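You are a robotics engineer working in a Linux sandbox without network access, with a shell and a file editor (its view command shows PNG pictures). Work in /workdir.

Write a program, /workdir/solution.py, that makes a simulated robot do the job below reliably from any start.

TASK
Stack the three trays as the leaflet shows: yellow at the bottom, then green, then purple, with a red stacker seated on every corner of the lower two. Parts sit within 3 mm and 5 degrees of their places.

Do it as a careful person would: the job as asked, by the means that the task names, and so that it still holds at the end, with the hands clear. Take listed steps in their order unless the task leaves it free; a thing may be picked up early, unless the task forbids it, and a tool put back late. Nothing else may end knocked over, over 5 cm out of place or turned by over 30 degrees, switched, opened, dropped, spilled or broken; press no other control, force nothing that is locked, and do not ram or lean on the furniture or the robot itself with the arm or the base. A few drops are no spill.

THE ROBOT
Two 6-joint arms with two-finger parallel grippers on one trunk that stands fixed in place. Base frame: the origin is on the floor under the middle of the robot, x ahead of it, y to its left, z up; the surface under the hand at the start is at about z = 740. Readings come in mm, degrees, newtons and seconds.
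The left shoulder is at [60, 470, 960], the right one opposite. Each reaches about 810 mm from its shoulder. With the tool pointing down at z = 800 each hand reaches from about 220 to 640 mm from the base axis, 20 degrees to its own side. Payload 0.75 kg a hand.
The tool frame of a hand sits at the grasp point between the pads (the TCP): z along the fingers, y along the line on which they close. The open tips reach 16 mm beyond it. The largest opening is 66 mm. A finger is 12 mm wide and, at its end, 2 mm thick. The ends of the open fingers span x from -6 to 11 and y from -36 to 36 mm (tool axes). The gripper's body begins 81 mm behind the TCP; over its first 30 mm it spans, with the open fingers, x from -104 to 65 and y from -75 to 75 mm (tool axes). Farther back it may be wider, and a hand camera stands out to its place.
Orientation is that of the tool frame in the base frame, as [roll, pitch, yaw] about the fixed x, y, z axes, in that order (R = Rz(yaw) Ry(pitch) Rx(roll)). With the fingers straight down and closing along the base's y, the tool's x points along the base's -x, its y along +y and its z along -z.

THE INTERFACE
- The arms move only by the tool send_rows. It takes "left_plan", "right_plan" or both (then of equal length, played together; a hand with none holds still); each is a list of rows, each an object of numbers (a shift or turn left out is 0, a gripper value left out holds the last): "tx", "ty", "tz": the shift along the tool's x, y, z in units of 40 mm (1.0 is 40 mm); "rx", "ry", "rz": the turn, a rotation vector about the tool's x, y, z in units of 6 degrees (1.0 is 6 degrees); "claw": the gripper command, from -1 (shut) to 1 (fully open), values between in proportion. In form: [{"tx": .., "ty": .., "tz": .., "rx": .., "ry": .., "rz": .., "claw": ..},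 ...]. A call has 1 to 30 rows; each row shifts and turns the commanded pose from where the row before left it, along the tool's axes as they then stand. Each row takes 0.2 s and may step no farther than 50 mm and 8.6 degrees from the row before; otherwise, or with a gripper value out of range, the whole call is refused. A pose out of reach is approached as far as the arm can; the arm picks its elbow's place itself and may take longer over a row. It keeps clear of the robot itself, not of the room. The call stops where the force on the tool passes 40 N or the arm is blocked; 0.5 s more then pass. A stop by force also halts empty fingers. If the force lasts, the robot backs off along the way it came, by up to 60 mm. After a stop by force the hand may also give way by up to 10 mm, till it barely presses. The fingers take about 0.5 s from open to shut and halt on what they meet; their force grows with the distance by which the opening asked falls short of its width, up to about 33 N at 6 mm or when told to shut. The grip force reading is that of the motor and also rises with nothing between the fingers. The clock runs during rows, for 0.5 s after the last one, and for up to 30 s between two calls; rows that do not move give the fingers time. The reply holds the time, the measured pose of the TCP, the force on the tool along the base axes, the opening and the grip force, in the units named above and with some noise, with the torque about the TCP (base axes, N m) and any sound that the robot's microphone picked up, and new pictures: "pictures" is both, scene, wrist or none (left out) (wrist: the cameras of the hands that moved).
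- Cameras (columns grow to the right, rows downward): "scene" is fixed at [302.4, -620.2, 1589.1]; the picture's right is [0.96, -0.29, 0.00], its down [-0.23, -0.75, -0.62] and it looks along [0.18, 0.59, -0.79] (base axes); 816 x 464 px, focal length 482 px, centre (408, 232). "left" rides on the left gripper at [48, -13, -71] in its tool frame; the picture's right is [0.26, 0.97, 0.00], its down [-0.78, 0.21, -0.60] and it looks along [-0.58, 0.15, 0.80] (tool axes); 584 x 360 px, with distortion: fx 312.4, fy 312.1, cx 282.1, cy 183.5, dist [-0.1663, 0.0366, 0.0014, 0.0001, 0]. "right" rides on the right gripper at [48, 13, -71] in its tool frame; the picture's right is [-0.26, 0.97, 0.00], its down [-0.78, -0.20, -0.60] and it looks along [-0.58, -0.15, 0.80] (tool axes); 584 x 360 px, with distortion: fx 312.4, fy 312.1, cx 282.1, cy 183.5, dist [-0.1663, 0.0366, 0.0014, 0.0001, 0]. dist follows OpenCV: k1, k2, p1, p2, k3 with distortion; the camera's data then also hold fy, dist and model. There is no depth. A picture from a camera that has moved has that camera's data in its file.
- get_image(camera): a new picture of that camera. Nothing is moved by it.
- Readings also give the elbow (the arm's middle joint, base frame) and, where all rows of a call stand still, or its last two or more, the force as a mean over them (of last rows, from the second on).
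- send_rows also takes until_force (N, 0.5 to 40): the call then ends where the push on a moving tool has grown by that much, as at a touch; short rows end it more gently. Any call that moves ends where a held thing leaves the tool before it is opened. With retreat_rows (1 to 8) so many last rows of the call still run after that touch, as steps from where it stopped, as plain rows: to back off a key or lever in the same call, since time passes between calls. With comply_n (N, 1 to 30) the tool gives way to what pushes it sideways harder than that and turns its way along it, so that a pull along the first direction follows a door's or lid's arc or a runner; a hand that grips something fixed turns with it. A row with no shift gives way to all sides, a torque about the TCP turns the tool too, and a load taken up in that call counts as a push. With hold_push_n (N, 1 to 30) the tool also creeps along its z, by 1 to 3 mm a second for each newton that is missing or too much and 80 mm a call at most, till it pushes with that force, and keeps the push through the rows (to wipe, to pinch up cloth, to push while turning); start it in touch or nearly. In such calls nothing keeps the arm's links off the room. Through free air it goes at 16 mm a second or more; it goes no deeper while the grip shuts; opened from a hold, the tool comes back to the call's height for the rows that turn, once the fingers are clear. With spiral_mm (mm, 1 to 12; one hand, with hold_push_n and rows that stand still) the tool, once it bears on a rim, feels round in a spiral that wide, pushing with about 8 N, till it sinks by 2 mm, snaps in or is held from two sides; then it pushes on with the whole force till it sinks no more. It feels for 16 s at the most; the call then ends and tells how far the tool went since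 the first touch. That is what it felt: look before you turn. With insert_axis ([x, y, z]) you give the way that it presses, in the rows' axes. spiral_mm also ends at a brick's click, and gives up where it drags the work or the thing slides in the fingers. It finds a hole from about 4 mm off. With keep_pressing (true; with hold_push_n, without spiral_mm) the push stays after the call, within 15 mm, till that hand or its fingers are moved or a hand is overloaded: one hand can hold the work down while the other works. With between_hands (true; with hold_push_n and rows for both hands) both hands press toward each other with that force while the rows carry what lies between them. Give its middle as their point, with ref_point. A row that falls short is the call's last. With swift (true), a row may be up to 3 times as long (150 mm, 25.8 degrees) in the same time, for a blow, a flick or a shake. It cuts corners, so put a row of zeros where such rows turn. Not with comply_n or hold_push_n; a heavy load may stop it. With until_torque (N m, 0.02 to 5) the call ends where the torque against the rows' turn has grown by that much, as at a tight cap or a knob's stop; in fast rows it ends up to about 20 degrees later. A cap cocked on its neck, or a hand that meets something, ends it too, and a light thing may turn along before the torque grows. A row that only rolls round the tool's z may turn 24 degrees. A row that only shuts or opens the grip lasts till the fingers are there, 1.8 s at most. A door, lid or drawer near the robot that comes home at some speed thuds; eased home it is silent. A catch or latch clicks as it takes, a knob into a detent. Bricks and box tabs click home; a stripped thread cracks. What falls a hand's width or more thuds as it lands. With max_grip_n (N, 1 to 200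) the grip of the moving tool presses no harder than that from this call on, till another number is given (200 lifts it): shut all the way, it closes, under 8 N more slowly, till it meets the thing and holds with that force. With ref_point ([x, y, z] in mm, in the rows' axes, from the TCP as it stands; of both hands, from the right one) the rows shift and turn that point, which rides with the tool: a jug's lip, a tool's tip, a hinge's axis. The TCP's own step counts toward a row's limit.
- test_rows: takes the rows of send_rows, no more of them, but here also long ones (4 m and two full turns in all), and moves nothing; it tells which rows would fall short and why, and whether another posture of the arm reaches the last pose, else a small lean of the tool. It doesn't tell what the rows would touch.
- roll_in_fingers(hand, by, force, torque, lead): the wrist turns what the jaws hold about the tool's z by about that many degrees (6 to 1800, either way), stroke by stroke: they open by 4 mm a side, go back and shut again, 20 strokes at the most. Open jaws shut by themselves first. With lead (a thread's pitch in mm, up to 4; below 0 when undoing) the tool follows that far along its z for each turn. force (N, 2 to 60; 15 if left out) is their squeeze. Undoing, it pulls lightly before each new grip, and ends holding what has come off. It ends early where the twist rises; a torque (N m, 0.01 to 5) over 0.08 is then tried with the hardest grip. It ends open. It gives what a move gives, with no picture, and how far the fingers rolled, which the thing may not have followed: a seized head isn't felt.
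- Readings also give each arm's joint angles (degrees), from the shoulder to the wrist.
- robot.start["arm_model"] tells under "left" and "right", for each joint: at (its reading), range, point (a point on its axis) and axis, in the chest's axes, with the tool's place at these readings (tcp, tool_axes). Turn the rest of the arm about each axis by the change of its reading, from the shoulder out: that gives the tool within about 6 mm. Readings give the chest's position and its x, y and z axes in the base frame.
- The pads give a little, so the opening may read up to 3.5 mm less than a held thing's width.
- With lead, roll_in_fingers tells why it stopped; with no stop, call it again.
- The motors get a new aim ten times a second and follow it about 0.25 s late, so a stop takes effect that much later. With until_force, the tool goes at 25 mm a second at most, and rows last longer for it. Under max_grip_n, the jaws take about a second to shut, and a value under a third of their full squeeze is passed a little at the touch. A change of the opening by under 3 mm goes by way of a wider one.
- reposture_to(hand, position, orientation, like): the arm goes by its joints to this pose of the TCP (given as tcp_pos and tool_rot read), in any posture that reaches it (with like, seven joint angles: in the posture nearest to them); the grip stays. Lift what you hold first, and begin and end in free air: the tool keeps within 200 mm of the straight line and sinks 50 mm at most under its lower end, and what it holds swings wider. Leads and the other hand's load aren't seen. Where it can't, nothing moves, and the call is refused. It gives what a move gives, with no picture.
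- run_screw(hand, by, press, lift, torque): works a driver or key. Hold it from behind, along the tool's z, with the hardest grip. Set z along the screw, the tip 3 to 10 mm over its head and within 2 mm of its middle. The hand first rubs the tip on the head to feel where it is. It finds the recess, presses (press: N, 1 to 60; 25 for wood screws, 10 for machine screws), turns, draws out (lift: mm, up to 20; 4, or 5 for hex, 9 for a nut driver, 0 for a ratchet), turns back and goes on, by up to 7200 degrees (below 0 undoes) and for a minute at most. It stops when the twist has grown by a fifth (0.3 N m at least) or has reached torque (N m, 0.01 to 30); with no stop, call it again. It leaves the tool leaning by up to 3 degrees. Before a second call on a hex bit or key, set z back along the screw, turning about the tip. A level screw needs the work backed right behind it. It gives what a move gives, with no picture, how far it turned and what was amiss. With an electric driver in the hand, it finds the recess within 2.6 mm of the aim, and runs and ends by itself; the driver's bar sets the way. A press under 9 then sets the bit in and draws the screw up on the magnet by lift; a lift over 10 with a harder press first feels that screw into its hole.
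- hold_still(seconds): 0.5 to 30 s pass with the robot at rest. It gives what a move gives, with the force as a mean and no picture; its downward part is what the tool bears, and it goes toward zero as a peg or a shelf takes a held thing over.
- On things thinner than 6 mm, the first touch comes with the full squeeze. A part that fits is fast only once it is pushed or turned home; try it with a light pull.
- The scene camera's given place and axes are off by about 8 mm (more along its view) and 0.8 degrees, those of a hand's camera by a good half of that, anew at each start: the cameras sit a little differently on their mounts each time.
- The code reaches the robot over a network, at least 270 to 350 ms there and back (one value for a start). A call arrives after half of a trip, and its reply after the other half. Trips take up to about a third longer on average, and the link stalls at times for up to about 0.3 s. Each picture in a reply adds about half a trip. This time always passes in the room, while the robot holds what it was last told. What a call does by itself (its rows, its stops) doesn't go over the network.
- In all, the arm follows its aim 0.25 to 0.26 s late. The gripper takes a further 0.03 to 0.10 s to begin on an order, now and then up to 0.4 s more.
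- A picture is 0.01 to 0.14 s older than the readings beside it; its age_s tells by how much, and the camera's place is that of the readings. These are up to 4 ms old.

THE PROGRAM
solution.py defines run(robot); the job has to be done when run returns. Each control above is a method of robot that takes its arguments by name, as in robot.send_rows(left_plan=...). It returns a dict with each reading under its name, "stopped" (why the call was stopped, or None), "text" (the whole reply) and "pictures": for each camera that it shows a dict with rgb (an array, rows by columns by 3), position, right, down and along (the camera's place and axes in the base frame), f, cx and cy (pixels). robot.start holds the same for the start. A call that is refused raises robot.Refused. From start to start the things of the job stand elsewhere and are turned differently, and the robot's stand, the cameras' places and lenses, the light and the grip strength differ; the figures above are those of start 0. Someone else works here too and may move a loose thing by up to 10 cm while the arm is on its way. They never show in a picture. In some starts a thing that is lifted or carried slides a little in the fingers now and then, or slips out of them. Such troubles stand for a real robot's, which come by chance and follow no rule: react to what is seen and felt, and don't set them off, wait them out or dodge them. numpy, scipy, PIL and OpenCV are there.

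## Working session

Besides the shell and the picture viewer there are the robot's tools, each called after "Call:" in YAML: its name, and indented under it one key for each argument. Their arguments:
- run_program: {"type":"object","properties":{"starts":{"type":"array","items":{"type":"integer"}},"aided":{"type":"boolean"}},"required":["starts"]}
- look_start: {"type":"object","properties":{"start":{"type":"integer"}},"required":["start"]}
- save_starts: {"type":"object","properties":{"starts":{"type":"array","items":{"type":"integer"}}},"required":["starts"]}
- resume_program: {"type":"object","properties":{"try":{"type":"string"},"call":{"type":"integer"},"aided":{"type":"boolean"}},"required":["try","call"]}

Start 0 reads:
clock: 0.0
left_tcp_pos: [348.1, 64.3, 1033.3]
left_tool_rot: [179.4, -0.5, 179.9]
left_contact_force: [-0.5, 0.8, -0.5]
left_ft_torque: [0.03, 0.02, 0.01]
left_gripper_width: 65.9
left_grip_force: 0.0
left_joint angles: [54.6, 30.6, 0.0, 50.8, 0.1, 99.4, 54.5]
left_elbow: [177.9, 303.9, 1187.9]
right_tcp_pos: [351.8, -303.5, 992.0]
right_tool_rot: [-179.8, -0.3, -179.8]
right_contact_force: [-0.2, 0.7, -0.7]
right_ft_torque: [-0.01, -0.03, 0.01]
right_gripper_width: 65.9
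right_grip_force: 0.0
right_joint angles: [29.7, -2.6, 0.0, 106.3, 0.0, 76.8, 29.5]
right_elbow: [99.8, -446.9, 1261.7]
chest position: [0.0, -0.0, 960.1]
chest axes: [[1.0, 0.0004, 0.0], [-0.0004, 1.0, 0.0], [0.0, 0.0, 1.0]]
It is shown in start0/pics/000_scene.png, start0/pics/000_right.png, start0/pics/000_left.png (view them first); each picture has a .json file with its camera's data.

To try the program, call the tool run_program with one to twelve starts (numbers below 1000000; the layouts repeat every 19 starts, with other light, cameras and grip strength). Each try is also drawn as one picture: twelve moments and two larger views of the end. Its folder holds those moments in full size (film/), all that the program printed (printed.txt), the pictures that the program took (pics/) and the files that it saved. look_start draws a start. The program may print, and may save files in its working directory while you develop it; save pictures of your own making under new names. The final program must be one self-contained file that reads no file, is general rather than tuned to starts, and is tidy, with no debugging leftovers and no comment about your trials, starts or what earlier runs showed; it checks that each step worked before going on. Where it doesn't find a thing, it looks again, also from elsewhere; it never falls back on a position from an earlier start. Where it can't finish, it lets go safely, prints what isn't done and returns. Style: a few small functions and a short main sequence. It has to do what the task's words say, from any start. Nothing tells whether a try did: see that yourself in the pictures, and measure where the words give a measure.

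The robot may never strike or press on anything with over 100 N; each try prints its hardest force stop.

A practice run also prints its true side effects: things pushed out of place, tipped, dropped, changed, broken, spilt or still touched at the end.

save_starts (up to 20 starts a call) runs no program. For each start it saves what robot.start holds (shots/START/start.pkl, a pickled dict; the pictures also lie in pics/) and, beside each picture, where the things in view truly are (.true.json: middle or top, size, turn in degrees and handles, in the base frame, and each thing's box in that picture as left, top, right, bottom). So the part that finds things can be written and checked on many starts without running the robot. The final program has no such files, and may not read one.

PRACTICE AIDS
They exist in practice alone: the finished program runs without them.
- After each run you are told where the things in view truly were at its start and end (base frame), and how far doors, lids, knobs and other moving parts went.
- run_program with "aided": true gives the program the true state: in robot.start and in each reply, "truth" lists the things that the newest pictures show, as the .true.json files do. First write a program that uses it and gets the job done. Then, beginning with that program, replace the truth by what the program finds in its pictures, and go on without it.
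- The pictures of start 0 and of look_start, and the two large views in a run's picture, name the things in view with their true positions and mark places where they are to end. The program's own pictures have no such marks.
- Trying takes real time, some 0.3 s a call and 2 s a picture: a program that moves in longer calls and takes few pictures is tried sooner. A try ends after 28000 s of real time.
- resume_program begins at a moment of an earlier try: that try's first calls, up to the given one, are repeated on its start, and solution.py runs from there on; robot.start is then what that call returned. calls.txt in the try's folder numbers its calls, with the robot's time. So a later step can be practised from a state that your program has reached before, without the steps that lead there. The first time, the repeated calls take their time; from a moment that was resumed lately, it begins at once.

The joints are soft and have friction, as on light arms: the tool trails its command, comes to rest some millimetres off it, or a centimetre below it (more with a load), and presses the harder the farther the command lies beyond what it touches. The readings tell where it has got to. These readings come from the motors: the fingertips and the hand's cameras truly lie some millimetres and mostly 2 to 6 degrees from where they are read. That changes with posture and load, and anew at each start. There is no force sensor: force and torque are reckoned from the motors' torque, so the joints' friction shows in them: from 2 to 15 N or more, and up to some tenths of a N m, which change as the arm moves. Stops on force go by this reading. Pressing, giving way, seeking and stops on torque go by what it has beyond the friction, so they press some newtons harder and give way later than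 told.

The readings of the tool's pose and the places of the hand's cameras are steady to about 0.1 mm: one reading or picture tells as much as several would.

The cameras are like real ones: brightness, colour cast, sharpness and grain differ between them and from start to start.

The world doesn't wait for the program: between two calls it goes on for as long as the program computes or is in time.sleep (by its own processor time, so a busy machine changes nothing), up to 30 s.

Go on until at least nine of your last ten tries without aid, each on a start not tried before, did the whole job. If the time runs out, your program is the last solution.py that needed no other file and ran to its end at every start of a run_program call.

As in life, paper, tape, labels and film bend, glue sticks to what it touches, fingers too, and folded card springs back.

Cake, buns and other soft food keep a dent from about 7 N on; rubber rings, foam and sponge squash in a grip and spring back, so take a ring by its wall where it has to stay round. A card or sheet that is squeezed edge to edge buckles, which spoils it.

```bash
cd /workdir; ls -laR . | head -50; cat start0/pics/*.json; nproc; free -g; python3 -V
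```

```text
.:
total 16
drwxr-xr-x  4 agent agent 4096 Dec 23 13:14 .
drwxr-xr-x 22 root  root  4096 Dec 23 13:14 ..
drwxr-xr-x  2 agent agent 4096 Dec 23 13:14 pics
drwxr-xr-x  3 agent agent 4096 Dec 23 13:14 start0

./pics:
total 8
drwxr-xr-x 2 agent agent 4096 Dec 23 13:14 .
drwxr-xr-x 4 agent agent 4096 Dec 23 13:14 ..

./start0:
total 12
drwxr-xr-x 3 agent agent 4096 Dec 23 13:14 .
drwxr-xr-x 4 agent agent 4096 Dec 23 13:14 ..
drwxr-xr-x 2 agent agent 4096 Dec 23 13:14 pics

./start0/pics:
total 1216
drwxr-xr-x 2 agent agent   4096 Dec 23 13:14 .
drwxr-xr-x 3 agent agent   4096 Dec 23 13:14 ..
-rw-r--r-- 1 agent agent    273 Jan  1  1970 000_left.json
-rw-r--r-- 1 agent agent 326506 Jan  1  1970 000_left.png
-rw-r--r-- 1 agent agent    276 Jan  1  1970 000_right.json
-rw-r--r-- 1 agent agent 305982 Jan  1  1970 000_right.png
-rw-r--r-- 1 agent agent    197 Jan  1  1970 000_scene.json
-rw-r--r-- 1 agent agent 586337 Jan  1  1970 000_scene.png
{"position": [301.8, 50.9, 1104.7], "right": [-0.2546, 0.9669, 0.0124], "down": [0.7815, 0.1981, 0.5916], "along": [0.5696, 0.1603, -0.8061], "f": 312.4, "cx": 282.1, "cy": 183.5, "fy": 312.1, "dist": [-0.1663, 0.0366, 0.0014, 0.0001, 0], "model": "radial", "age_s": 0.039}{"position": [305.0, -289.9, 1063.6], "right": [0.2523, 0.9676, -0.0057], "down": [0.7799, -0.1999, 0.5932], "along": [0.5728, -0.1541, -0.805], "f": 312.4, "cx": 282.1, "cy": 183.5, "fy": 312.1, "dist": [-0.1663, 0.0366, 0.0014, 0.0001, 0], "model": "radial", "age_s": 0.051}{"position": [302.4, -620.2, 1589.1], "right": [0.9561, -0.2931, 0.0], "down": [-0.2304, -0.7517, -0.6179], "along": [0.1811, 0.5908, -0.7862], "f": 481.8, "cx": 408.0, "cy": 232.0, "age_s": 0.068}2
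               total        used        free      shared  buff/cache   available
Mem:               3           0           3           0           0           3
Swap:              0           0           0
Python 3.13.15
```

View /workdir/start0/pics/000_scene.png

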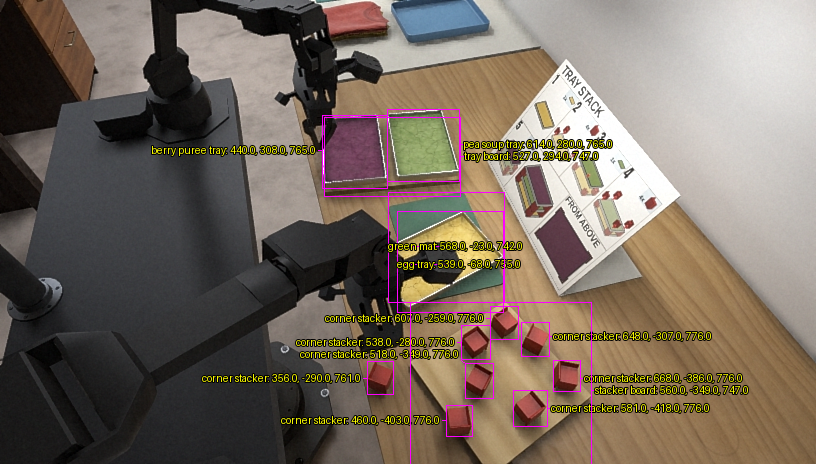

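View /workdir/start0/pics/000_right.png

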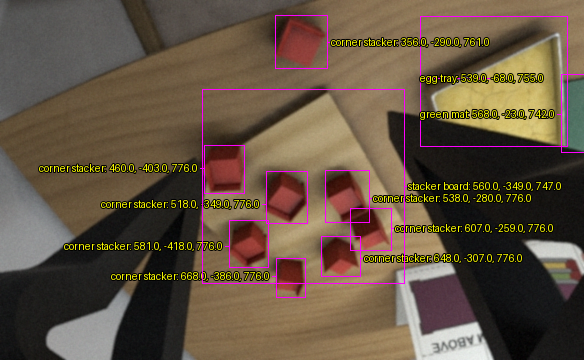

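View /workdir/start0/pics/000_left.png

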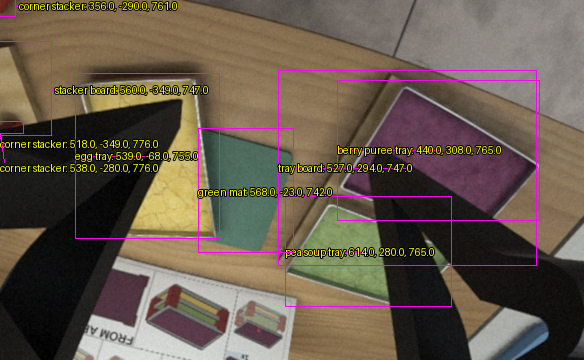

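Call:
save_starts:
  starts: [0,1,2,3,4,5,6,7,8,9,10,11,12,13,14,15,16,17,18]

```text
shots/0: start.pkl, pics/000_scene.true.json, pics/000_right.true.json, pics/000_left.true.json
shots/1: start.pkl, pics/000_scene.true.json, pics/000_right.true.json, pics/000_left.true.json
shots/2: start.pkl, pics/000_scene.true.json, pics/000_right.true.json, pics/000_left.true.json
shots/3: start.pkl, pics/000_scene.true.json, pics/000_right.true.json, pics/000_left.true.json
shots/4: start.pkl, pics/000_scene.true.json, pics/000_right.true.json, pics/000_left.true.json
shots/5: start.pkl, pics/000_scene.true.json, pics/000_right.true.json, pics/000_left.true.json
shots/6: start.pkl, pics/000_scene.true.json, pics/000_right.true.json, pics/000_left.true.json
shots/7: start.pkl, pics/000_scene.true.json, pics/000_right.true.json, pics/000_left.true.json
shots/8: start.pkl, pics/000_scene.true.json, pics/000_right.true.json, pics/000_left.true.json
shots/9: start.pkl, pics/000_scene.true.json, pics/000_right.true.json, pics/000_left.true.json
shots/10: start.pkl, pics/000_scene.true.json, pics/000_right.true.json, pics/000_left.true.json
shots/11: start.pkl, pics/000_scene.true.json, pics/000_right.true.json, pics/000_left.true.json
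shots/12: start.pkl, pics/000_scene.true.json, pics/000_right.true.json, pics/000_left.true.json
shots/13: start.pkl, pics/000_scene.true.json, pics/000_right.true.json, pics/000_left.true.json
shots/14: start.pkl, pics/000_scene.true.json, pics/000_right.true.json, pics/000_left.true.json
shots/15: start.pkl, pics/000_scene.true.json, pics/000_right.true.json, pics/000_left.true.json
shots/16: start.pkl, pics/000_scene.true.json, pics/000_right.true.json, pics/000_left.true.json
shots/17: start.pkl, pics/000_scene.true.json, pics/000_right.true.json, pics/000_left.true.json
shots/18: start.pkl, pics/000_scene.true.json, pics/000_right.true.json, pics/000_left.true.json
```

Call:
look_start:
  start: 1

```text
clock: 0.0
left_tcp_pos: [351.2, 42.5, 955.7]
left_tool_rot: [179.3, -0.4, 179.9]
left_contact_force: [-0.7, 0.4, 0.5]
left_ft_torque: [0.01, 0.01, -0.01]
left_gripper_width: 66.0
left_grip_force: 0.0
left_joint angles: [55.8, 34.9, 0.0, 58.2, 0.0, 87.7, 55.6]
left_elbow: [184.0, 287.9, 1171.9]
right_tcp_pos: [365.0, -385.4, 1065.4]
right_tool_rot: [-179.9, -0.6, -180.0]
right_contact_force: [0.2, -0.1, 0.4]
right_ft_torque: [-0.02, -0.03, 0.0]
right_gripper_width: 66.0
right_grip_force: 0.0
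right_joint angles: [15.5, -7.7, 0.0, 97.8, 0.1, 90.6, 15.4]
right_elbow: [78.1, -465.1, 1265.1]
chest position: [0.0, -0.1, 959.9]
chest axes: [[1.0, 0.0, 0.0], [0.0, 1.0, 0.0], [0.0, 0.0, 1.0]]
pictures: runs/002_start1/pics/000_scene.png, runs/002_start1/pics/000_right.png, runs/002_start1/pics/000_left.png
```

```bash
cd /workdir; ls shots/0 shots/0/pics; cat shots/0/pics/000_scene.true.json; python3 -c "
import pickle
d=pickle.load(open('shots/0/start.pkl','rb'))
for k,v in d.items():
    if k=='pictures':
        for c,p in v.items(): print(c,{a:(b if a!='rgb' else b.shape) for a,b in p.items()})
    else: print(k,repr(v))
"; pip list 2>/dev/null
```

```text
shots/0:
pics
start.pkl

shots/0/pics:
000_left.json
000_left.png
000_left.true.json
000_right.json
000_right.png
000_right.true.json
000_scene.json
000_scene.png
000_scene.true.json
{"time_s": 0.0, "things": [{"name": "egg tray", "centre": [539.0, -68.0, 755.0], "size": [240.0, 150.0, 20.0], "yaw": -166.0, "tilt": 0, "foot_top_z": [745.0, 765.0], "box": [397, 211, 503, 312]}, {"name": "pea soup tray", "centre": [614.0, 280.0, 765.0], "size": [240.0, 150.0, 20.0], "yaw": -99.0, "tilt": 0, "foot_top_z": [755.0, 775.0], "box": [387, 109, 459, 181]}, {"name": "berry puree tray", "centre": [440.0, 308.0, 765.0], "size": [240.0, 150.0, 20.0], "yaw": -99.0, "tilt": 0, "foot_top_z": [755.0, 775.0], "box": [322, 115, 387, 188]}, {"name": "corner stacker", "centre": [356.0, -290.0, 761.0], "size": [34.0, 34.0, 43.0], "yaw": -38.0, "tilt": 0, "foot_top_z": [740.0, 783.0], "box": [367, 361, 393, 394]}, {"name": "corner stacker", "centre": [518.0, -349.0, 776.0], "size": [34.0, 34.0, 43.0], "yaw": 131.0, "tilt": 0, "foot_top_z": [755.0, 798.0], "box": [465, 363, 493, 398]}, {"name": "corner stacker", "centre": [460.0, -403.0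, 776.0], "size": [34.0, 34.0, 43.0], "yaw": 78.0, "tilt": 0, "foot_top_z": [755.0, 798.0], "box": [446, 405, 472, 436]}, {"name": "corner stacker", "centre": [538.0, -280.0, 776.0], "size": [34.0, 34.0, 43.0], "yaw": -163.0, "tilt": 0, "foot_top_z": [755.0, 798.0], "box": [461, 325, 490, 359]}, {"name": "corner stacker", "centre": [581.0, -418.0, 776.0], "size": [34.0, 34.0, 43.0], "yaw": 107.0, "tilt": 0, "foot_top_z": [755.0, 798.0], "box": [513, 390, 547, 426]}, {"name": "corner stacker", "centre": [607.0, -259.0, 776.0], "size": [34.0, 34.0, 43.0], "yaw": -73.0, "tilt": 0, "foot_top_z": [755.0, 798.0], "box": [490, 306, 518, 339]}, {"name": "corner stacker", "centre": [648.0, -307.0, 776.0], "size": [34.0, 34.0, 43.0], "yaw": -49.0, "tilt": 0, "foot_top_z": [755.0, 798.0], "box": [521, 322, 549, 356]}, {"name": "corner stacker", "centre": [668.0, -386.0, 776.0], "size": [34.0, 34.0, 43.0], "yaw": -119.0, "tilt": 0, "foot_top_z": [755.0, 798.0], "box": [553, 360, 580, 391]}, {"name": "stacker board", "centre": [560.0, -349.0, 747.0], "size": [230.0, 230.0, 15.0], "yaw": -73.0, "tilt": 0, "foot_top_z": [740.0, 755.0], "box": [410, 302, 591, 464]}, {"name": "green mat", "centre": [568.0, -23.0, 742.0], "size": [270.0, 190.0, 5.0], "yaw": -92.0, "tilt": 0, "foot_top_z": [740.0, 745.0], "box": [388, 192, 504, 302]}, {"name": "tray board", "centre": [527.0, 294.0, 747.0], "size": [260.0, 330.0, 15.0], "yaw": -99.0, "tilt": 0, "foot_top_z": [740.0, 755.0], "box": [324, 117, 460, 196]}]}stopped None
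text 'clock: 0.0\nleft_tcp_pos: [348.1, 64.3, 1033.3]\nleft_tool_rot: [179.4, -0.5, 179.9]\nleft_contact_force: [-0.5, 0.8, -0.5]\nleft_ft_torque: [0.03, 0.02, 0.01]\nleft_gripper_width: 65.9\nleft_grip_force: 0.0\nleft_joint angles: [54.6, 30.6, 0.0, 50.8, 0.1, 99.4, 54.5]\nleft_elbow: [177.9, 303.9, 1187.9]\nright_tcp_pos: [351.8, -303.5, 992.0]\nright_tool_rot: [-179.8, -0.3, -179.8]\nright_contact_force: [-0.2, 0.7, -0.7]\nright_ft_torque: [-0.01, -0.03, 0.01]\nright_gripper_width: 65.9\nright_grip_force: 0.0\nright_joint angles: [29.7, -2.6, 0.0, 106.3, 0.0, 76.8, 29.5]\nright_elbow: [99.8, -446.9, 1261.7]\nchest position: [0.0, -0.0, 960.1]\nchest axes: [[1.0, 0.0004, 0.0], [-0.0004, 1.0, 0.0], [0.0, 0.0, 1.0]]'
clock 0.0
left_tcp_pos [348.1, 64.3, 1033.3]
left_tool_rot [179.4, -0.5, 179.9]
left_contact_force [-0.5, 0.8, -0.5]
left_ft_torque [0.03, 0.02, 0.01]
left_gripper_width 65.9
left_grip_force 0.0
left_joint angles [54.6, 30.6, 0.0, 50.8, 0.1, 99.4, 54.5]
left_elbow [177.9, 303.9, 1187.9]
right_tcp_pos [351.8, -303.5, 992.0]
right_tool_rot [-179.8, -0.3, -179.8]
right_contact_force [-0.2, 0.7, -0.7]
right_ft_torque [-0.01, -0.03, 0.01]
right_gripper_width 65.9
right_grip_force 0.0
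right_joint angles [29.7, -2.6, 0.0, 106.3, 0.0, 76.8, 29.5]
right_elbow [99.8, -446.9, 1261.7]
chest position [0.0, -0.0, 960.1]
chest axes [[1.0, 0.0004, 0.0], [-0.0004, 1.0, 0.0], [0.0, 0.0, 1.0]]
scene {'position': array([ 302.4, -620.2, 1589.1]), 'right': array([ 0.9561, -0.2931,  0.    ]), 'down': array([-0.2304, -0.7517, -0.6179]), 'along': array([ 0.1811,  0.5908, -0.7862]), 'f': 481.8, 'cx': 408.0, 'cy': 232.0, 'age_s': 0.068, 'rgb': (464, 816, 3)}
right {'position': array([ 305. , -289.9, 1063.6]), 'right': array([ 0.2523,  0.9676, -0.0057]), 'down': array([ 0.7799, -0.1999,  0.5932]), 'along': array([ 0.5728, -0.1541, -0.805 ]), 'f': 312.4, 'cx': 282.1, 'cy': 183.5, 'fy': 312.1, 'dist': array([-1.663e-01,  3.660e-02,  1.400e-03,  1.000e-04,  0.000e+00]), 'model': 'radial', 'age_s': 0.051, 'rgb': (360, 584, 3)}
left {'position': array([ 301.8,   50.9, 1104.7]), 'right': array([-0.2546,  0.9669,  0.0124]), 'down': array([0.7815, 0.1981, 0.5916]), 'along': array([ 0.5696,  0.1603, -0.8061]), 'f': 312.4, 'cx': 282.1, 'cy': 183.5, 'fy': 312.1, 'dist': array([-1.663e-01,  3.660e-02,  1.400e-03,  1.000e-04,  0.000e+00]), 'model': 'radial', 'age_s': 0.039, 'rgb': (360, 584, 3)}
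arm_model {'left': {'at': [54.6, 30.58, 0.0, 50.8, 0.08, 99.42, 54.47], 'range': [[-175.0, 175.0], [-104.0, 70.0], [0.0, 0.0], [2.0, 178.0], [-175.0, 175.0], [-105.0, 126.0], [-175.0, 175.0]], 'point': [[60.0, 470.0, -48.1], [60.0, 470.0, 0.0], [60.0, 470.0, 0.0], [178.1, 303.8, 228.0], [292.7, 142.6, 257.9], [349.9, 62.0, 272.9], [349.0, 63.1, 168.2]], 'axis': [[0.0, 0.0, -1.0], [0.8151, 0.5793, 0.0], [0.0, 0.0, 0.0], [0.8151, 0.5793, 0.0], [-0.5728, 0.8059, -0.1498], [0.8152, 0.5791, -0.0014], [0.0092, -0.0107, 0.9999]], 'slides': [False, False, False, False, False, False, False], 'tcp': [348.2, 64.2, 73.2], 'tool_axes': [[-1.0, 0.0016, 0.0084], [0.0017, 0.9999, 0.0106], [-0.0084, 0.0107, -0.9999]]}, 'right': {'at': [29.74, -2.64, 0.0, 106.27, -0.04, 76.77, 29.49], 'range': [[-175.0, 175.0], [-104.0, 70.0], [0.0, 0.0], [2.0, 178.0], [-175.0, 175.0], [-105.0, 126.0], [-175.0, 175.0]], 'point': [[60.0, -470.0, -48.0], [60.0, -470.0, 0.0], [60.0, -470.0, 0.0], [99.7, -447.3, 302.4], [268.4, -350.9, 255.3], [352.8, -302.7, 231.7], [352.2, -303.1, 127.0]], 'axis': [[0.0, 0.0, 1.0], [-0.4961, 0.8682, 0.0], [0.0, 0.0, 0.0], [-0.4961, 0.8682, 0.0], [0.8438, 0.4822, -0.2357], [-0.4963, 0.8682, -0.0007], [-0.0058, -0.0041, -1.0]], 'slides': [False, False, False, False, False, False, False], 'tcp': [351.7, -303.5, 32.0], 'tool_axes': [[-1.0, -0.0038, 0.005], [-0.0038, 1.0, -0.0041], [-0.005, -0.0041, -1.0]]}}
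```

View /workdir/runs/002_start1/pics/000_scene.png

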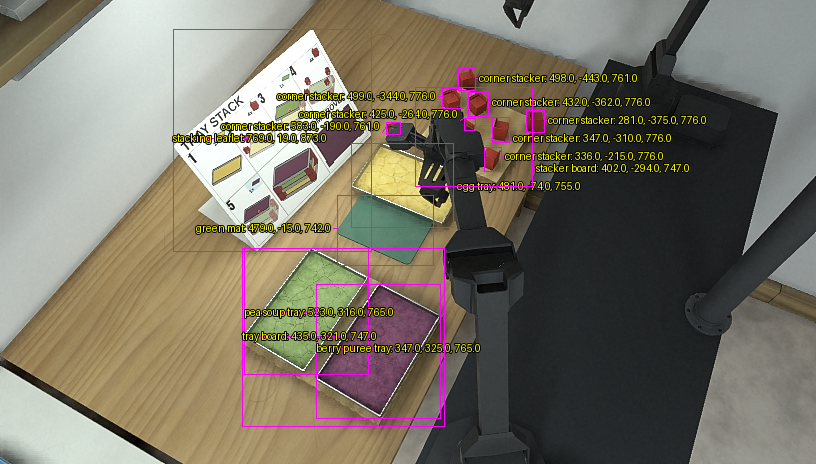

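```bash
cd /workdir; mkdir -p v; cat > mont.py <<'E'
import pickle,numpy as np,cv2,json
from PIL import Image
for g in range(0,19,6):
    ims=[]
    for s in range(g,g+6):
        s=min(s,18)
        d=pickle.load(open(f'shots/{s}/start.pkl','rb'))
        im=d['pictures']['scene']['rgb'].copy()
        cv2.putText(im,str(s),(10,30),0,1,(255,255,0),2)
        ims.append(im)
    Image.fromarray(np.vstack([np.hstack(ims[i:i+2]) for i in (0,2,4)])).save(f'v/m{g}.png')
for s in range(19):
    d=pickle.load(open(f'shots/{s}/start.pkl','rb'))
    T={}
    for c in('scene','left','right'):
        for t in json.load(open(f'shots/{s}/pics/000_{c}.true.json'))['things']:
            T[(t['name'],tuple(t['centre']))]=t
    print('==',s,d['pictures']['scene']['position'],d['pictures']['scene']['f'],d['left_tcp_pos'],d['right_tcp_pos'],d['chest position'],d['arm_model']['left']['point'][1])
    print('  ',' | '.join(f"{t['name'][:9]} {[int(x) for x in t['centre']]} {int(t['yaw'])} {[int(x) for x in t['size']]}" for t in T.values() if 'corner' not in t['name']))
    print('  ',' | '.join(f"{[int(x) for x in t['centre']]} {int(t['yaw'])} {t['tilt'] or ''}" for t in T.values() if 'corner' in t['name']), {tuple(t['size']) for t in T.values() if 'corner' in t['name']})
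E
python3 mont.py
```

```text
== 0 [ 302.4 -620.2 1589.1] 481.8 [348.1, 64.3, 1033.3] [351.8, -303.5, 992.0] [0.0, -0.0, 960.1] [60.0, 470.0, 0.0]
   egg tray [539, -68, 755] -166 [240, 150, 20] | pea soup  [614, 280, 765] -99 [240, 150, 20] | berry pur [440, 308, 765] -99 [240, 150, 20] | stacker b [560, -349, 747] -73 [230, 230, 15] | green mat [568, -23, 742] -92 [270, 190, 5] | tray boar [527, 294, 747] -99 [260, 330, 15]
   [356, -290, 761] -38  | [518, -349, 776] 131  | [460, -403, 776] 78  | [538, -280, 776] -163  | [581, -418, 776] 107  | [607, -259, 776] -73  | [648, -307, 776] -49  | [668, -386, 776] -119  {(34.0, 34.0, 43.0)}
== 1 [  74.7  709.9 1950.6] 613.2 [351.2, 42.5, 955.7] [365.0, -385.4, 1065.4] [0.0, -0.1, 959.9] [60.0, 470.0, 0.0]
   egg tray [481, -74, 755] -180 [240, 150, 20] | pea soup  [523, 316, 765] -93 [240, 150, 20] | berry pur [347, 325, 765] -93 [240, 150, 20] | green mat [479, -15, 742] -90 [270, 190, 5] | stacker b [402, -294, 747] -95 [230, 230, 15] | tray boar [435, 321, 747] -93 [260, 330, 15] | stacking  [769, 19, 873] -99 [420, 193, 265]
   [336, -215, 776] -95  | [347, -310, 776] -169  | [281, -375, 776] -152  | [425, -264, 776] 73  | [432, -362, 776] 62  | [583, -190, 761] 127  | [499, -344, 776] 52  | [498, -443, 761] -45  {(34.0, 34.0, 43.0)}
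== 2 [-443.4  721.1 2201. ] 637.4 [352.6, 22.2, 955.1] [441.1, -339.4, 1032.4] [-0.0, 0.1, 960.1] [60.0, 470.0, 0.0]
   egg tray [497, -47, 755] 106 [240, 150, 20] | pea soup  [553, 239, 765] -85 [240, 150, 20] | berry pur [364, 331, 765] -93 [240, 150, 20] | green mat [536, -35, 742] -90 [270, 190, 5] | stacker b [486, -325, 747] -90 [230, 230, 15] | tray boar [478, 261, 747] -95 [260, 330, 15]
   [424, -220, 776] -143  | [414, -325, 776] 0  | [312, -361, 761] -106  | [478, -292, 776] -47  | [449, -480, 761] 126  | [645, -250, 757] 106 90 | [585, -320, 776] 160  | [515, -366, 776] -141  {(34.0, 34.0, 43.0)}
== 3 [ 107.5  817.  1373.1] 501.6 [389.0, 153.4, 982.7] [311.9, -169.0, 1087.4] [0.0, -0.1, 959.9] [60.0, 470.0, 0.0]
   egg tray [514, 77, 755] -178 [240, 150, 20] | pea soup  [580, 367, 765] -92 [240, 150, 20] | berry pur [404, 396, 765] 86 [240, 150, 20] | green mat [513, 38, 742] -97 [270, 190, 5] | tray boar [493, 369, 747] -92 [260, 330, 15] | stacker b [449, -254, 747] -92 [230, 230, 15] | stacking  [789, 33, 873] -88 [420, 193, 265]
   [341, -101, 761] 123  | [333, -269, 776] 84  | [395, -305, 776] -174  | [417, -171, 776] -91  | [447, -326, 776] 88  | [474, -144, 776] 10  | [472, -231, 776] 103  | [614, -276, 757] -165 90 {(34.0, 34.0, 43.0)}
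== 4 [-340.3  665.9 1670.7] 637.4 [351.6, 35.0, 955.3] [397.6, -401.1, 1054.5] [-0.0, 0.2, 959.9] [60.0, 470.0, 0.0]
   egg tray [524, -35, 755] 164 [240, 150, 20] | pea soup  [570, 268, 765] -91 [240, 150, 20] | berry pur [394, 270, 765] -91 [240, 150, 20] | green mat [548, -18, 742] -89 [270, 190, 5] | stacker b [521, -335, 747] -86 [230, 230, 15] | tray boar [482, 269, 747] -91 [260, 330, 15]
   [460, -197, 767] -152 29 | [411, -352, 776] -20  | [317, -412, 761] 98  | [497, -278, 776] -175  | [525, -407, 776] 94  | [590, -178, 760] 161 83 | [595, -333, 776] -176  | [571, -500, 757] 137 90 {(34.0, 34.0, 43.0)}
== 5 [ 120.   889.5 1284.5] 521.4 [285.4, 52.1, 1044.9] [364.4, -205.2, 989.9] [-0.1, 0.0, 959.8] [60.0, 470.0, 0.0]
   egg tray [470, 39, 755] -85 [240, 150, 20] | pea soup  [518, 387, 765] -83 [240, 150, 20] | berry pur [343, 367, 765] -83 [240, 150, 20] | stacker b [420, -265, 747] -88 [230, 230, 15] | green mat [470, 39, 742] -85 [270, 190, 5]
   [345, -107, 757] -10 90 | [348, -267, 776] 2  | [325, -354, 776] 77  | [417, -248, 776] -79  | [423, -337, 776] 92  | [562, -197, 761] -58  | [522, -300, 776] -80  | [525, -364, 776] -144  {(34.0, 34.0, 43.0)}
== 6 [-281.7  734.2 2190.8] 637.4 [353.6, 0.0, 954.4] [456.3, -342.1, 1031.4] [-0.1, -0.0, 960.1] [60.0, 470.0, 0.0]
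   egg tray [501, -82, 755] 15 [240, 150, 20] | pea soup  [554, 250, 765] -91 [240, 150, 20] | berry pur [362, 217, 765] 78 [240, 150, 20] | green mat [511, -45, 742] -86 [270, 190, 5] | stacker b [472, -331, 747] -87 [230, 230, 15] | tray boar [466, 252, 747] -91 [260, 330, 15]
   [300, -304, 757] -13 90 | [400, -336, 776] 3  | [415, -495, 761] -179  | [469, -280, 776] -61  | [473, -353, 776] 113  | [625, -235, 757] -134 90 | [544, -328, 776] 3  | [616, -395, 769] 56 21 {(34.0, 34.0, 43.0)}
== 7 [ -98.3 1101.1 1435.9] 637.4 [351.7, 40.2, 981.0] [346.4, -233.9, 998.3] [-0.1, -0.0, 960.1] [60.0, 470.0, 0.0]
   egg tray [472, -95, 755] 171 [240, 150, 20] | pea soup  [568, 298, 765] -85 [240, 150, 20] | berry pur [384, 355, 765] 100 [240, 150, 20] | green mat [509, -42, 742] -98 [270, 190, 5] | stacker b [486, -325, 747] -90 [230, 230, 15] | tray boar [480, 290, 747] -85 [260, 330, 15]
   [414, -253, 776] -90  | [415, -318, 776] 99  | [461, -479, 761] -103  | [489, -225, 776] -176  | [486, -397, 776] 90  | [576, -230, 776] -128  | [562, -306, 776] 85  | [664, -363, 761] -108  {(34.0, 34.0, 43.0)}
== 8 [ 170.7 -468.5 1705.8] 500.7 [281.9, 68.1, 1060.8] [349.0, -231.2, 1061.4] [0.1, 0.3, 960.1] [60.0, 470.0, 0.0]
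   egg tray [461, 36, 755] -88 [240, 150, 20] | pea soup  [566, 397, 765] 150 [240, 150, 20] | berry pur [338, 334, 765] -90 [240, 150, 20] | stacker b [436, -275, 747] -90 [230, 230, 15] | green mat [461, 36, 742] -88 [270, 190, 5] | tray boar [426, 334, 747] -90 [260, 330, 15]
   [383, -207, 776] -159  | [408, -290, 776] 125  | [386, -436, 761] 78  | [455, -188, 776] -3  | [436, -347, 776] 90  | [539, -122, 760] -26 83 | [583, -237, 761] 166  | [536, -305, 776] 117  {(34.0, 34.0, 43.0)}
== 9 [ 247.2 -522.5 1578.8] 555.1 [324.3, 141.1, 1046.9] [383.6, -166.7, 987.7] [-0.1, -0.0, 960.1] [60.0, 470.0, 0.0]
   egg tray [525, 54, 755] 73 [240, 150, 20] | pea soup  [652, 418, 764] -1 [240, 150, 20] | berry pur [376, 416, 765] 84 [240, 150, 20] | stacker b [504, -231, 747] -96 [230, 230, 15] | green mat [534, 66, 742] -96 [270, 190, 5] | tray boar [478, 394, 747] -94 [260, 330, 15]
   [340, -140, 761] 135  | [342, -222, 761] 55  | [429, -301, 776] 5  | [512, -159, 776] 174  | [511, -247, 776] 12  | [561, -145, 776] -11  | [575, -239, 776] -6  | [568, -310, 776] -96  {(34.0, 34.0, 43.0)}
== 10 [  40.5  936.6 1751.6] 630.2 [288.8, 31.0, 1081.1] [339.9, -310.4, 1019.3] [-0.1, -0.1, 960.1] [60.0, 470.0, 0.0]
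   egg tray [509, -26, 755] -90 [240, 150, 20] | pea soup  [611, 358, 765] -86 [240, 150, 20] | berry pur [393, 338, 765] 80 [240, 150, 20] | stacker b [486, -325, 747] -90 [230, 230, 15] | green mat [509, -26, 742] -90 [270, 190, 5]
   [440, -177, 760] -17 81 | [373, -324, 776] -124  | [465, -374, 776] -5  | [486, -253, 776] 180  | [485, -475, 761] -66  | [556, -249, 776] 51  | [558, -325, 776] 0  | [640, -368, 761] -134  {(34.0, 34.0, 43.0)}
== 11 [  26.1 -601.1 1535.3] 614.6 [289.0, 25.4, 1046.8] [327.4, -302.4, 1021.4] [-0.2, 0.0, 960.0] [60.0, 470.0, 0.0]
   egg tray [568, -58, 755] -163 [240, 150, 20] | pea soup  [607, 281, 765] -88 [240, 150, 20] | berry pur [431, 276, 765] -88 [240, 150, 20] | stacker b [566, -312, 747] -86 [230, 230, 15] | green mat [586, -35, 742] -90 [270, 190, 5]
   [409, -235, 757] -73 90 | [393, -357, 761] -151  | [506, -401, 776] -172  | [571, -255, 776] 128  | [549, -491, 761] -99  | [664, -209, 776] -109  | [605, -354, 776] -75  | [682, -368, 776] 19  {(34.0, 34.0, 43.0)}
== 12 [-105.9  787.7 1774.9] 637.4 [288.0, 32.1, 1054.3] [363.3, -207.6, 1048.1] [0.0, 0.0, 959.9] [60.0, 470.0, 0.0]
   egg tray [525, 13, 755] -15 [240, 150, 20] | pea soup  [565, 326, 765] -84 [240, 150, 20] | berry pur [390, 307, 765] -84 [240, 150, 20] | stacker b [521, -271, 747] -83 [230, 230, 15] | green mat [536, 15, 742] -90 [270, 190, 5]
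   [318, -220, 761] 65  | [338, -328, 761] -119  | [492, -446, 757] 30 90 | [490, -213, 776] -174  | [551, -427, 757] -147 90 | [543, -133, 772] -50 21 | [598, -266, 776] 172  | [627, -347, 776] 141  {(34.0, 34.0, 43.0)}
== 13 [-548.   918.8 1964.7] 637.4 [339.3, 100.8, 1008.1] [443.8, -261.9, 980.3] [0.1, 0.1, 960.1] [60.0, 470.0, 0.0]
   egg tray [537, 54, 755] 87 [240, 150, 20] | pea soup  [574, 370, 765] -90 [240, 150, 20] | berry pur [398, 370, 765] -90 [240, 150, 20] | stacker b [486, -225, 747] -90 [230, 230, 15] | green mat [509, 75, 742] -91 [270, 190, 5] | tray boar [486, 370, 747] -90 [260, 330, 15]
   [415, -120, 776] 115  | [331, -203, 761] 101  | [423, -364, 767] -42 30 | [497, -132, 776] 177  | [446, -266, 776] -149  | [558, -153, 776] -90  | [550, -233, 776] -132  | [524, -362, 761] 91  {(34.0, 34.0, 43.0)}
== 14 [ 168.3  739.7 1393.9] 474.8 [285.6, 50.8, 1045.9] [392.5, -321.4, 1047.8] [-0.1, -0.1, 960.0] [60.0, 470.0, 0.0]
   egg tray [559, -19, 755] -92 [240, 150, 20] | pea soup  [563, 278, 765] -96 [240, 150, 20] | berry pur [388, 297, 765] -96 [240, 150, 20] | stacker b [491, -306, 747] -90 [230, 230, 15] | green mat [559, -19, 742] -92 [270, 190, 5] | tray boar [475, 287, 747] -96 [260, 330, 15]
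   [369, -151, 757] -54 90 | [376, -305, 776] 23  | [432, -408, 776] -54  | [491, -234, 776] 180  | [482, -462, 757] 114 90 | [655, -191, 757] 117 90 | [650, -258, 757] -60 90 | [646, -373, 761] -34  {(34.0, 34.0, 43.0)}
== 15 [-329.3  883.8 2164.2] 637.4 [353.5, -4.3, 953.4] [358.3, -371.3, 1034.6] [-0.2, -0.0, 960.1] [60.0, 470.0, 0.0]
   egg tray [552, -38, 755] -87 [240, 150, 20] | pea soup  [561, 244, 765] -93 [240, 150, 20] | berry pur [396, 283, 765] -96 [240, 150, 20] | green mat [552, -38, 742] -87 [270, 190, 5] | stacker b [491, -353, 747] -82 [230, 230, 15] | tray boar [483, 274, 747] -96 [260, 330, 15]
   [378, -315, 776] -74  | [349, -452, 757] -60 90 | [379, -495, 767] 142 29 | [448, -198, 757] -29 90 | [470, -509, 757] 152 90 | [643, -338, 757] 109 90 | [554, -366, 776] 46  | [677, -472, 757] -132 90 {(34.0, 34.0, 43.0)}
== 16 [ 341.4  765.2 1421.1] 483.4 [340.3, 97.8, 984.9] [363.8, -207.2, 1033.4] [0.1, 0.2, 959.9] [60.0, 470.0, 0.0]
   egg tray [550, 15, 755] -89 [240, 150, 20] | pea soup  [612, 303, 765] -92 [240, 150, 20] | berry pur [436, 307, 765] -92 [240, 150, 20] | green mat [550, 15, 742] -89 [270, 190, 5] | stacker b [563, -290, 747] -98 [230, 230, 15] | tray boar [524, 305, 747] -92 [260, 330, 15]
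   [397, -109, 761] 51  | [478, -243, 776] 159  | [384, -356, 757] -74 90 | [578, -195, 776] -9  | [550, -340, 776] -49  | [678, -146, 757] -51 90 | [663, -272, 776] 22  | [624, -372, 776] -98  {(34.0, 34.0, 43.0)}
== 17 [ 297.2  828.  1441.1] 476.2 [352.3, 38.5, 1027.1] [353.7, -223.1, 1012.7] [0.1, 0.0, 960.0] [60.0, 470.0, 0.0]
   egg tray [468, 24, 755] -88 [240, 150, 20] | pea soup  [514, 393, 765] -86 [240, 150, 20] | berry pur [343, 323, 765] -83 [240, 150, 20] | stacker b [471, -291, 747] -91 [230, 230, 15] | green mat [468, 24, 742] -88 [270, 190, 5] | tray boar [430, 334, 747] -83 [260, 330, 15]
   [378, -138, 757] 35 90 | [285, -264, 761] -139  | [436, -303, 776] -43  | [488, -231, 776] 98  | [436, -445, 757] -20 90 | [515, -157, 761] -174  | [575, -272, 776] -168  | [573, -374, 776] 62  {(34.0, 34.0, 43.0)}
== 18 [ 174.6  719.7 1624. ] 460.9 [284.8, 55.1, 1044.9] [422.0, -263.1, 1021.5] [-0.0, -0.0, 960.1] [60.0, 470.0, 0.0]
   egg tray [514, 64, 755] 52 [240, 150, 20] | pea soup  [601, 452, 765] 98 [240, 150, 20] | berry pur [392, 398, 765] -99 [240, 150, 20] | stacker b [470, -228, 747] -90 [230, 230, 15] | green mat [546, 59, 742] -100 [270, 190, 5]
   [399, -138, 776] 87  | [309, -193, 757] -13 90 | [441, -367, 767] -63 30 | [451, -158, 776] -93  | [471, -301, 776] 90  | [544, -154, 776] 167  | [616, -226, 757] 152 90 | [524, -395, 761] 165  {(34.0, 34.0, 43.0)}
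```

View /workdir/v/m0.png

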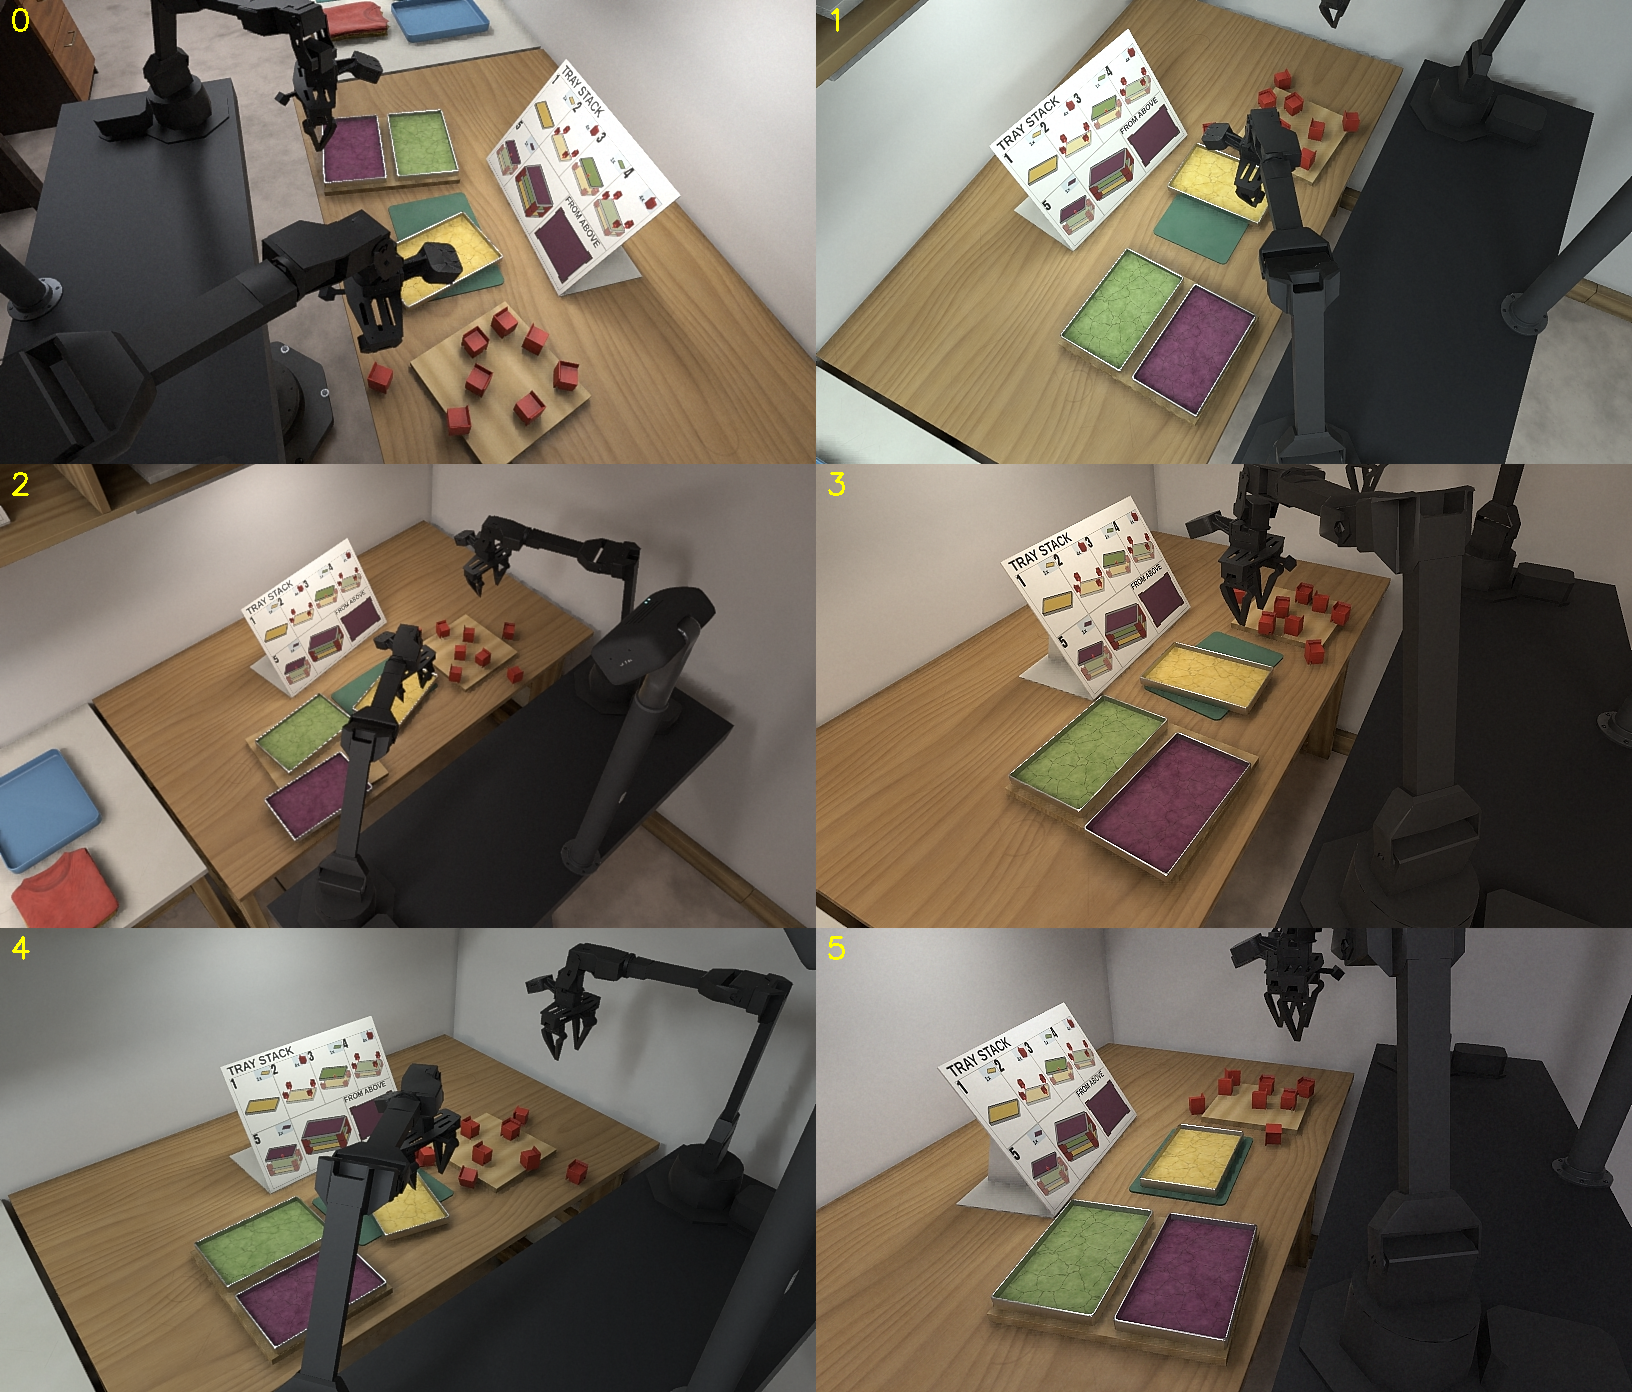

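```bash
cd /workdir; cat > base.py <<'E'
import numpy as np, cv2, pickle, time, os
from scipy.spatial.transform import Rotation as Rot
def Rof(rpy): return Rot.from_euler('xyz',rpy,degrees=True).as_matrix()
def Rz(a): return Rot.from_euler('z',a,degrees=True).as_matrix()
def Ry(a): return Rot.from_euler('y',a,degrees=True).as_matrix()
def Rx(a): return Rot.from_euler('x',a,degrees=True).as_matrix()
DOWN=np.diag([-1.,1,-1])
class Arm:
    def __init__(s,robot,side):
        s.r=robot;s.side=side;s.last=robot.start
        s.p,s.R=s.pose();s.claw=1
    def pose(s): return np.array(s.last[s.side+'_tcp_pos']),Rof(s.last[s.side+'_tool_rot'])
    def go(s,p=None,R=None,claw=None,step=40,wait=0,**kw):
        p=s.p if p is None else np.array(p,float);R=s.R if R is None else R
        rv=Rot.from_matrix(s.R.T@R).as_rotvec()
        n=int(max(1,np.ceil(np.linalg.norm(p-s.p)/step),np.ceil(np.degrees(np.linalg.norm(rv))/8)))
        rows=[];d=(p-s.p)/n;Rc=s.R
        for i in range(n):
            t=Rc.T@d/40;r=np.degrees(rv)/n/6
            row=dict(tx=t[0],ty=t[1],tz=t[2],rx=r[0],ry=r[1],rz=r[2])
            if claw is not None: row['claw']=claw
            rows.append({k:float(v) for k,v in row.items()});Rc=Rc@Rot.from_rotvec(rv/n).as_matrix()
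        rows+=[{'tx':0.}]*wait
        while rows:
            s.last=s.r.send_rows(**{s.side+'_plan':rows[:30]},**(kw if len(rows)<=30 else {}));rows=rows[30:]
        s.p,s.R=p,R
        return s.last
E
cat > t1.py <<'E'
def run(robot):
    print(os.getcwd(), os.listdir('.'), os.path.exists('/workdir/base.py'))
    print([a for a in dir(robot) if not a.startswith('_')])
    L=Arm(robot,'left');A=Arm(robot,'right')
    log=[]
    def shot(a,p,R,**kw):
        r=a.go(p,R,pictures='wrist',wait=2,**kw);log.append(r);print('CMD',p,Rot.from_matrix(R).as_euler('xyz',degrees=True));print(r['text'])
    shot(L,[540,20,1010],Rz(-15)@Ry(-28)@DOWN)
    shot(L,[620,-20,930],Rz(-15)@Ry(-28)@DOWN)
    shot(L,[650,30,1000],Rz(-15)@Ry(-28)@DOWN)
    L.go([350,300,1000],DOWN)
    shot(A,[340,-290,840],DOWN)
    shot(A,[350,-290,810],DOWN)
    shot(A,[500,-340,830],DOWN)
    shot(A,[500,-340,830],Rz(60)@DOWN)
    shot(A,[560,-320,830],Rz(-60)@DOWN)
    shot(A,[440,-320,830],Ry(-30)@DOWN)
    shot(A,[440,-320,830],Ry(-30)@DOWN,claw=-1)
    print(log[-1].get('truth'))
    pickle.dump(log,open('log.pkl','wb'))
E
cat base.py t1.py > solution.py
```

```text
(no output)
```

Call:
run_program:
  starts: [0]
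  aided: true

```text
start 0: the program ran to its end; ended at 26 s after 11 calls; force stops 0; side effects: none; picture: runs/003_start0/film.png
truly, at the start (base frame, mm): egg tray middle [539.0, -68.0, 755.0], turned -166.0 degrees; pea soup tray middle [614.0, 280.0, 765.0], turned -99.0 degrees; berry puree tray middle [440.0, 308.0, 765.0], turned -99.0 degrees; corner stacker middle [356.0, -290.0, 761.0], turned -38.0 degrees; corner stacker middle [518.0, -349.0, 776.0], turned 131.0 degrees; corner stacker middle [460.0, -403.0, 776.0], turned 78.0 degrees; corner stacker middle [538.0, -280.0, 776.0], turned -163.0 degrees; corner stacker middle [581.0, -418.0, 776.0], turned 107.0 degrees; corner stacker middle [607.0, -259.0, 776.0], turned -73.0 degrees; corner stacker middle [648.0, -307.0, 776.0], turned -49.0 degrees; corner stacker middle [668.0, -386.0, 776.0], turned -119.0 degrees; stacker board middle [560.0, -349.0, 747.0], turned -73.0 degrees; green mat middle [568.0, -23.0, 742.0], turned -92.0 degrees; tray board middle [527.0, 294.0, 747.0], turned -99.0 degrees
truly, at the end (base frame, mm): egg tray middle [539.0, -68.0, 755.0], turned -166.0 degrees; pea soup tray middle [614.0, 280.0, 765.0], turned -99.0 degrees; berry puree tray middle [440.0, 308.0, 765.0], turned -99.0 degrees; corner stacker middle [356.0, -290.0, 761.0], turned -38.0 degrees; corner stacker middle [518.0, -349.0, 776.0], turned 131.0 degrees; corner stacker middle [460.0, -403.0, 776.0], turned 78.0 degrees; corner stacker middle [538.0, -280.0, 776.0], turned -163.0 degrees; corner stacker middle [581.0, -418.0, 776.0], turned 107.0 degrees; corner stacker middle [607.0, -259.0, 776.0], turned -73.0 degrees; corner stacker middle [648.0,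 -307.0, 776.0], turned -49.0 degrees; corner stacker middle [668.0, -386.0, 776.0], turned -119.0 degrees; stacker board middle [560.0, -349.0, 747.0], turned -73.0 degrees; green mat middle [568.0, -23.0, 742.0], turned -92.0 degrees
ft_grip_force: 0.1
left_joint angles: [52.0, -23.7, 0.0, 113.5, 6.0, 95.3, 56.3]
left_elbow: [19.1, 522.1, 1259.2]
right_tcp_pos: [440.1, -321.0, 822.7]
right_tool_rot: [-179.5, 29.3, 180.0]
right_contact_force: [6.7, 3.5, -5.2]
right_mean force: [8.07, 3.77, -5.13]
right_ft_torque: [-0.08, 0.05, -0.04]
right_gripper_width: 0.0
right_grip_force: 25.9
right_joint angles: [28.1, 15.2, 0.0, 126.9, -50.0, 18.1, 73.6]
right_elbow: [180.2, -406.0, 1233.9]
right joints allow a turn about the tool's z of: [100.0, -250.0]
chest position: [0.0, -0.0, 960.1]
chest axes: [[1.0, 0.0, 0.0], [0.0, 1.0, 0.0], [0.0, 0.0, 1.0]]
[{'name': 'egg tray', 'centre': [539.0, -68.0, 755.0], 'size': [240.0, 150.0, 20.0], 'yaw': -166.0, 'tilt': 0, 'foot_top_z': [745.0, 765.0]}, {'name': 'pea soup tray', 'centre': [614.0, 280.0, 765.0], 'size': [240.0, 150.0, 20.0], 'yaw': -99.0, 'tilt': 0, 'foot_top_z': [755.0, 775.0]}, {'name': 'berry puree tray', 'centre': [440.0, 308.0, 765.0], 'size': [240.0, 150.0, 20.0], 'yaw': -99.0, 'tilt': 0, 'foot_top_z': [755.0, 775.0]}, {'name': 'corner stacker', 'centre': [356.0, -290.0, 761.0], 'size': [34.0, 34.0, 43.0], 'yaw': -38.0, 'tilt': 0, 'foot_top_z': [740.0, 783.0]}, {'name': 'corner stacker', 'centre': [518.0, -349.0, 776.0], 'size': [34.0, 34.0, 43.0], 'yaw': 131.0, 'tilt': 0, 'foot_top_z': [755.0, 798.0]}, {'name': 'corner stacker', 'centre': [460.0, -403.0, 776.0], 'size': [34.0, 34.0, 43.0], 'yaw': 78.0, 'tilt': 0, 'foot_top_z': [755.0, 798.0]}, {'name': 'corner stacker', 'centre': [538.0, -280.0, 776.0], 'size': [34.0, 34.0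, 43.0], 'yaw': -163.0, 'tilt': 0, 'foot_top_z': [755.0, 798.0]}, {'name': 'corner stacker', 'centre': [581.0, -418.0, 776.0], 'size': [34.0, 34.0, 43.0], 'yaw': 107.0, 'tilt': 0, 'foot_top_z': [755.0, 798.0]}, {'name': 'corner stacker', 'centre': [607.0, -259.0, 776.0], 'size': [34.0, 34.0, 43.0], 'yaw': -73.0, 'tilt': 0, 'foot_top_z': [755.0, 798.0]}, {'name': 'corner stacker', 'centre': [648.0, -307.0, 776.0], 'size': [34.0, 34.0, 43.0], 'yaw': -49.0, 'tilt': 0, 'foot_top_z': [755.0, 798.0]}, {'name': 'corner stacker', 'centre': [668.0, -386.0, 776.0], 'size': [34.0, 34.0, 43.0], 'yaw': -119.0, 'tilt': 0, 'foot_top_z': [755.0, 798.0]}, {'name': 'stacker board', 'centre': [560.0, -349.0, 747.0], 'size': [230.0, 230.0, 15.0], 'yaw': -73.0, 'tilt': 0, 'foot_top_z': [740.0, 755.0]}, {'name': 'green mat', 'centre': [568.0, -23.0, 742.0], 'size': [270.0, 190.0, 5.0], 'yaw': -92.0, 'tilt': 0, 'foot_top_z': [740.0, 745.0]}]
```

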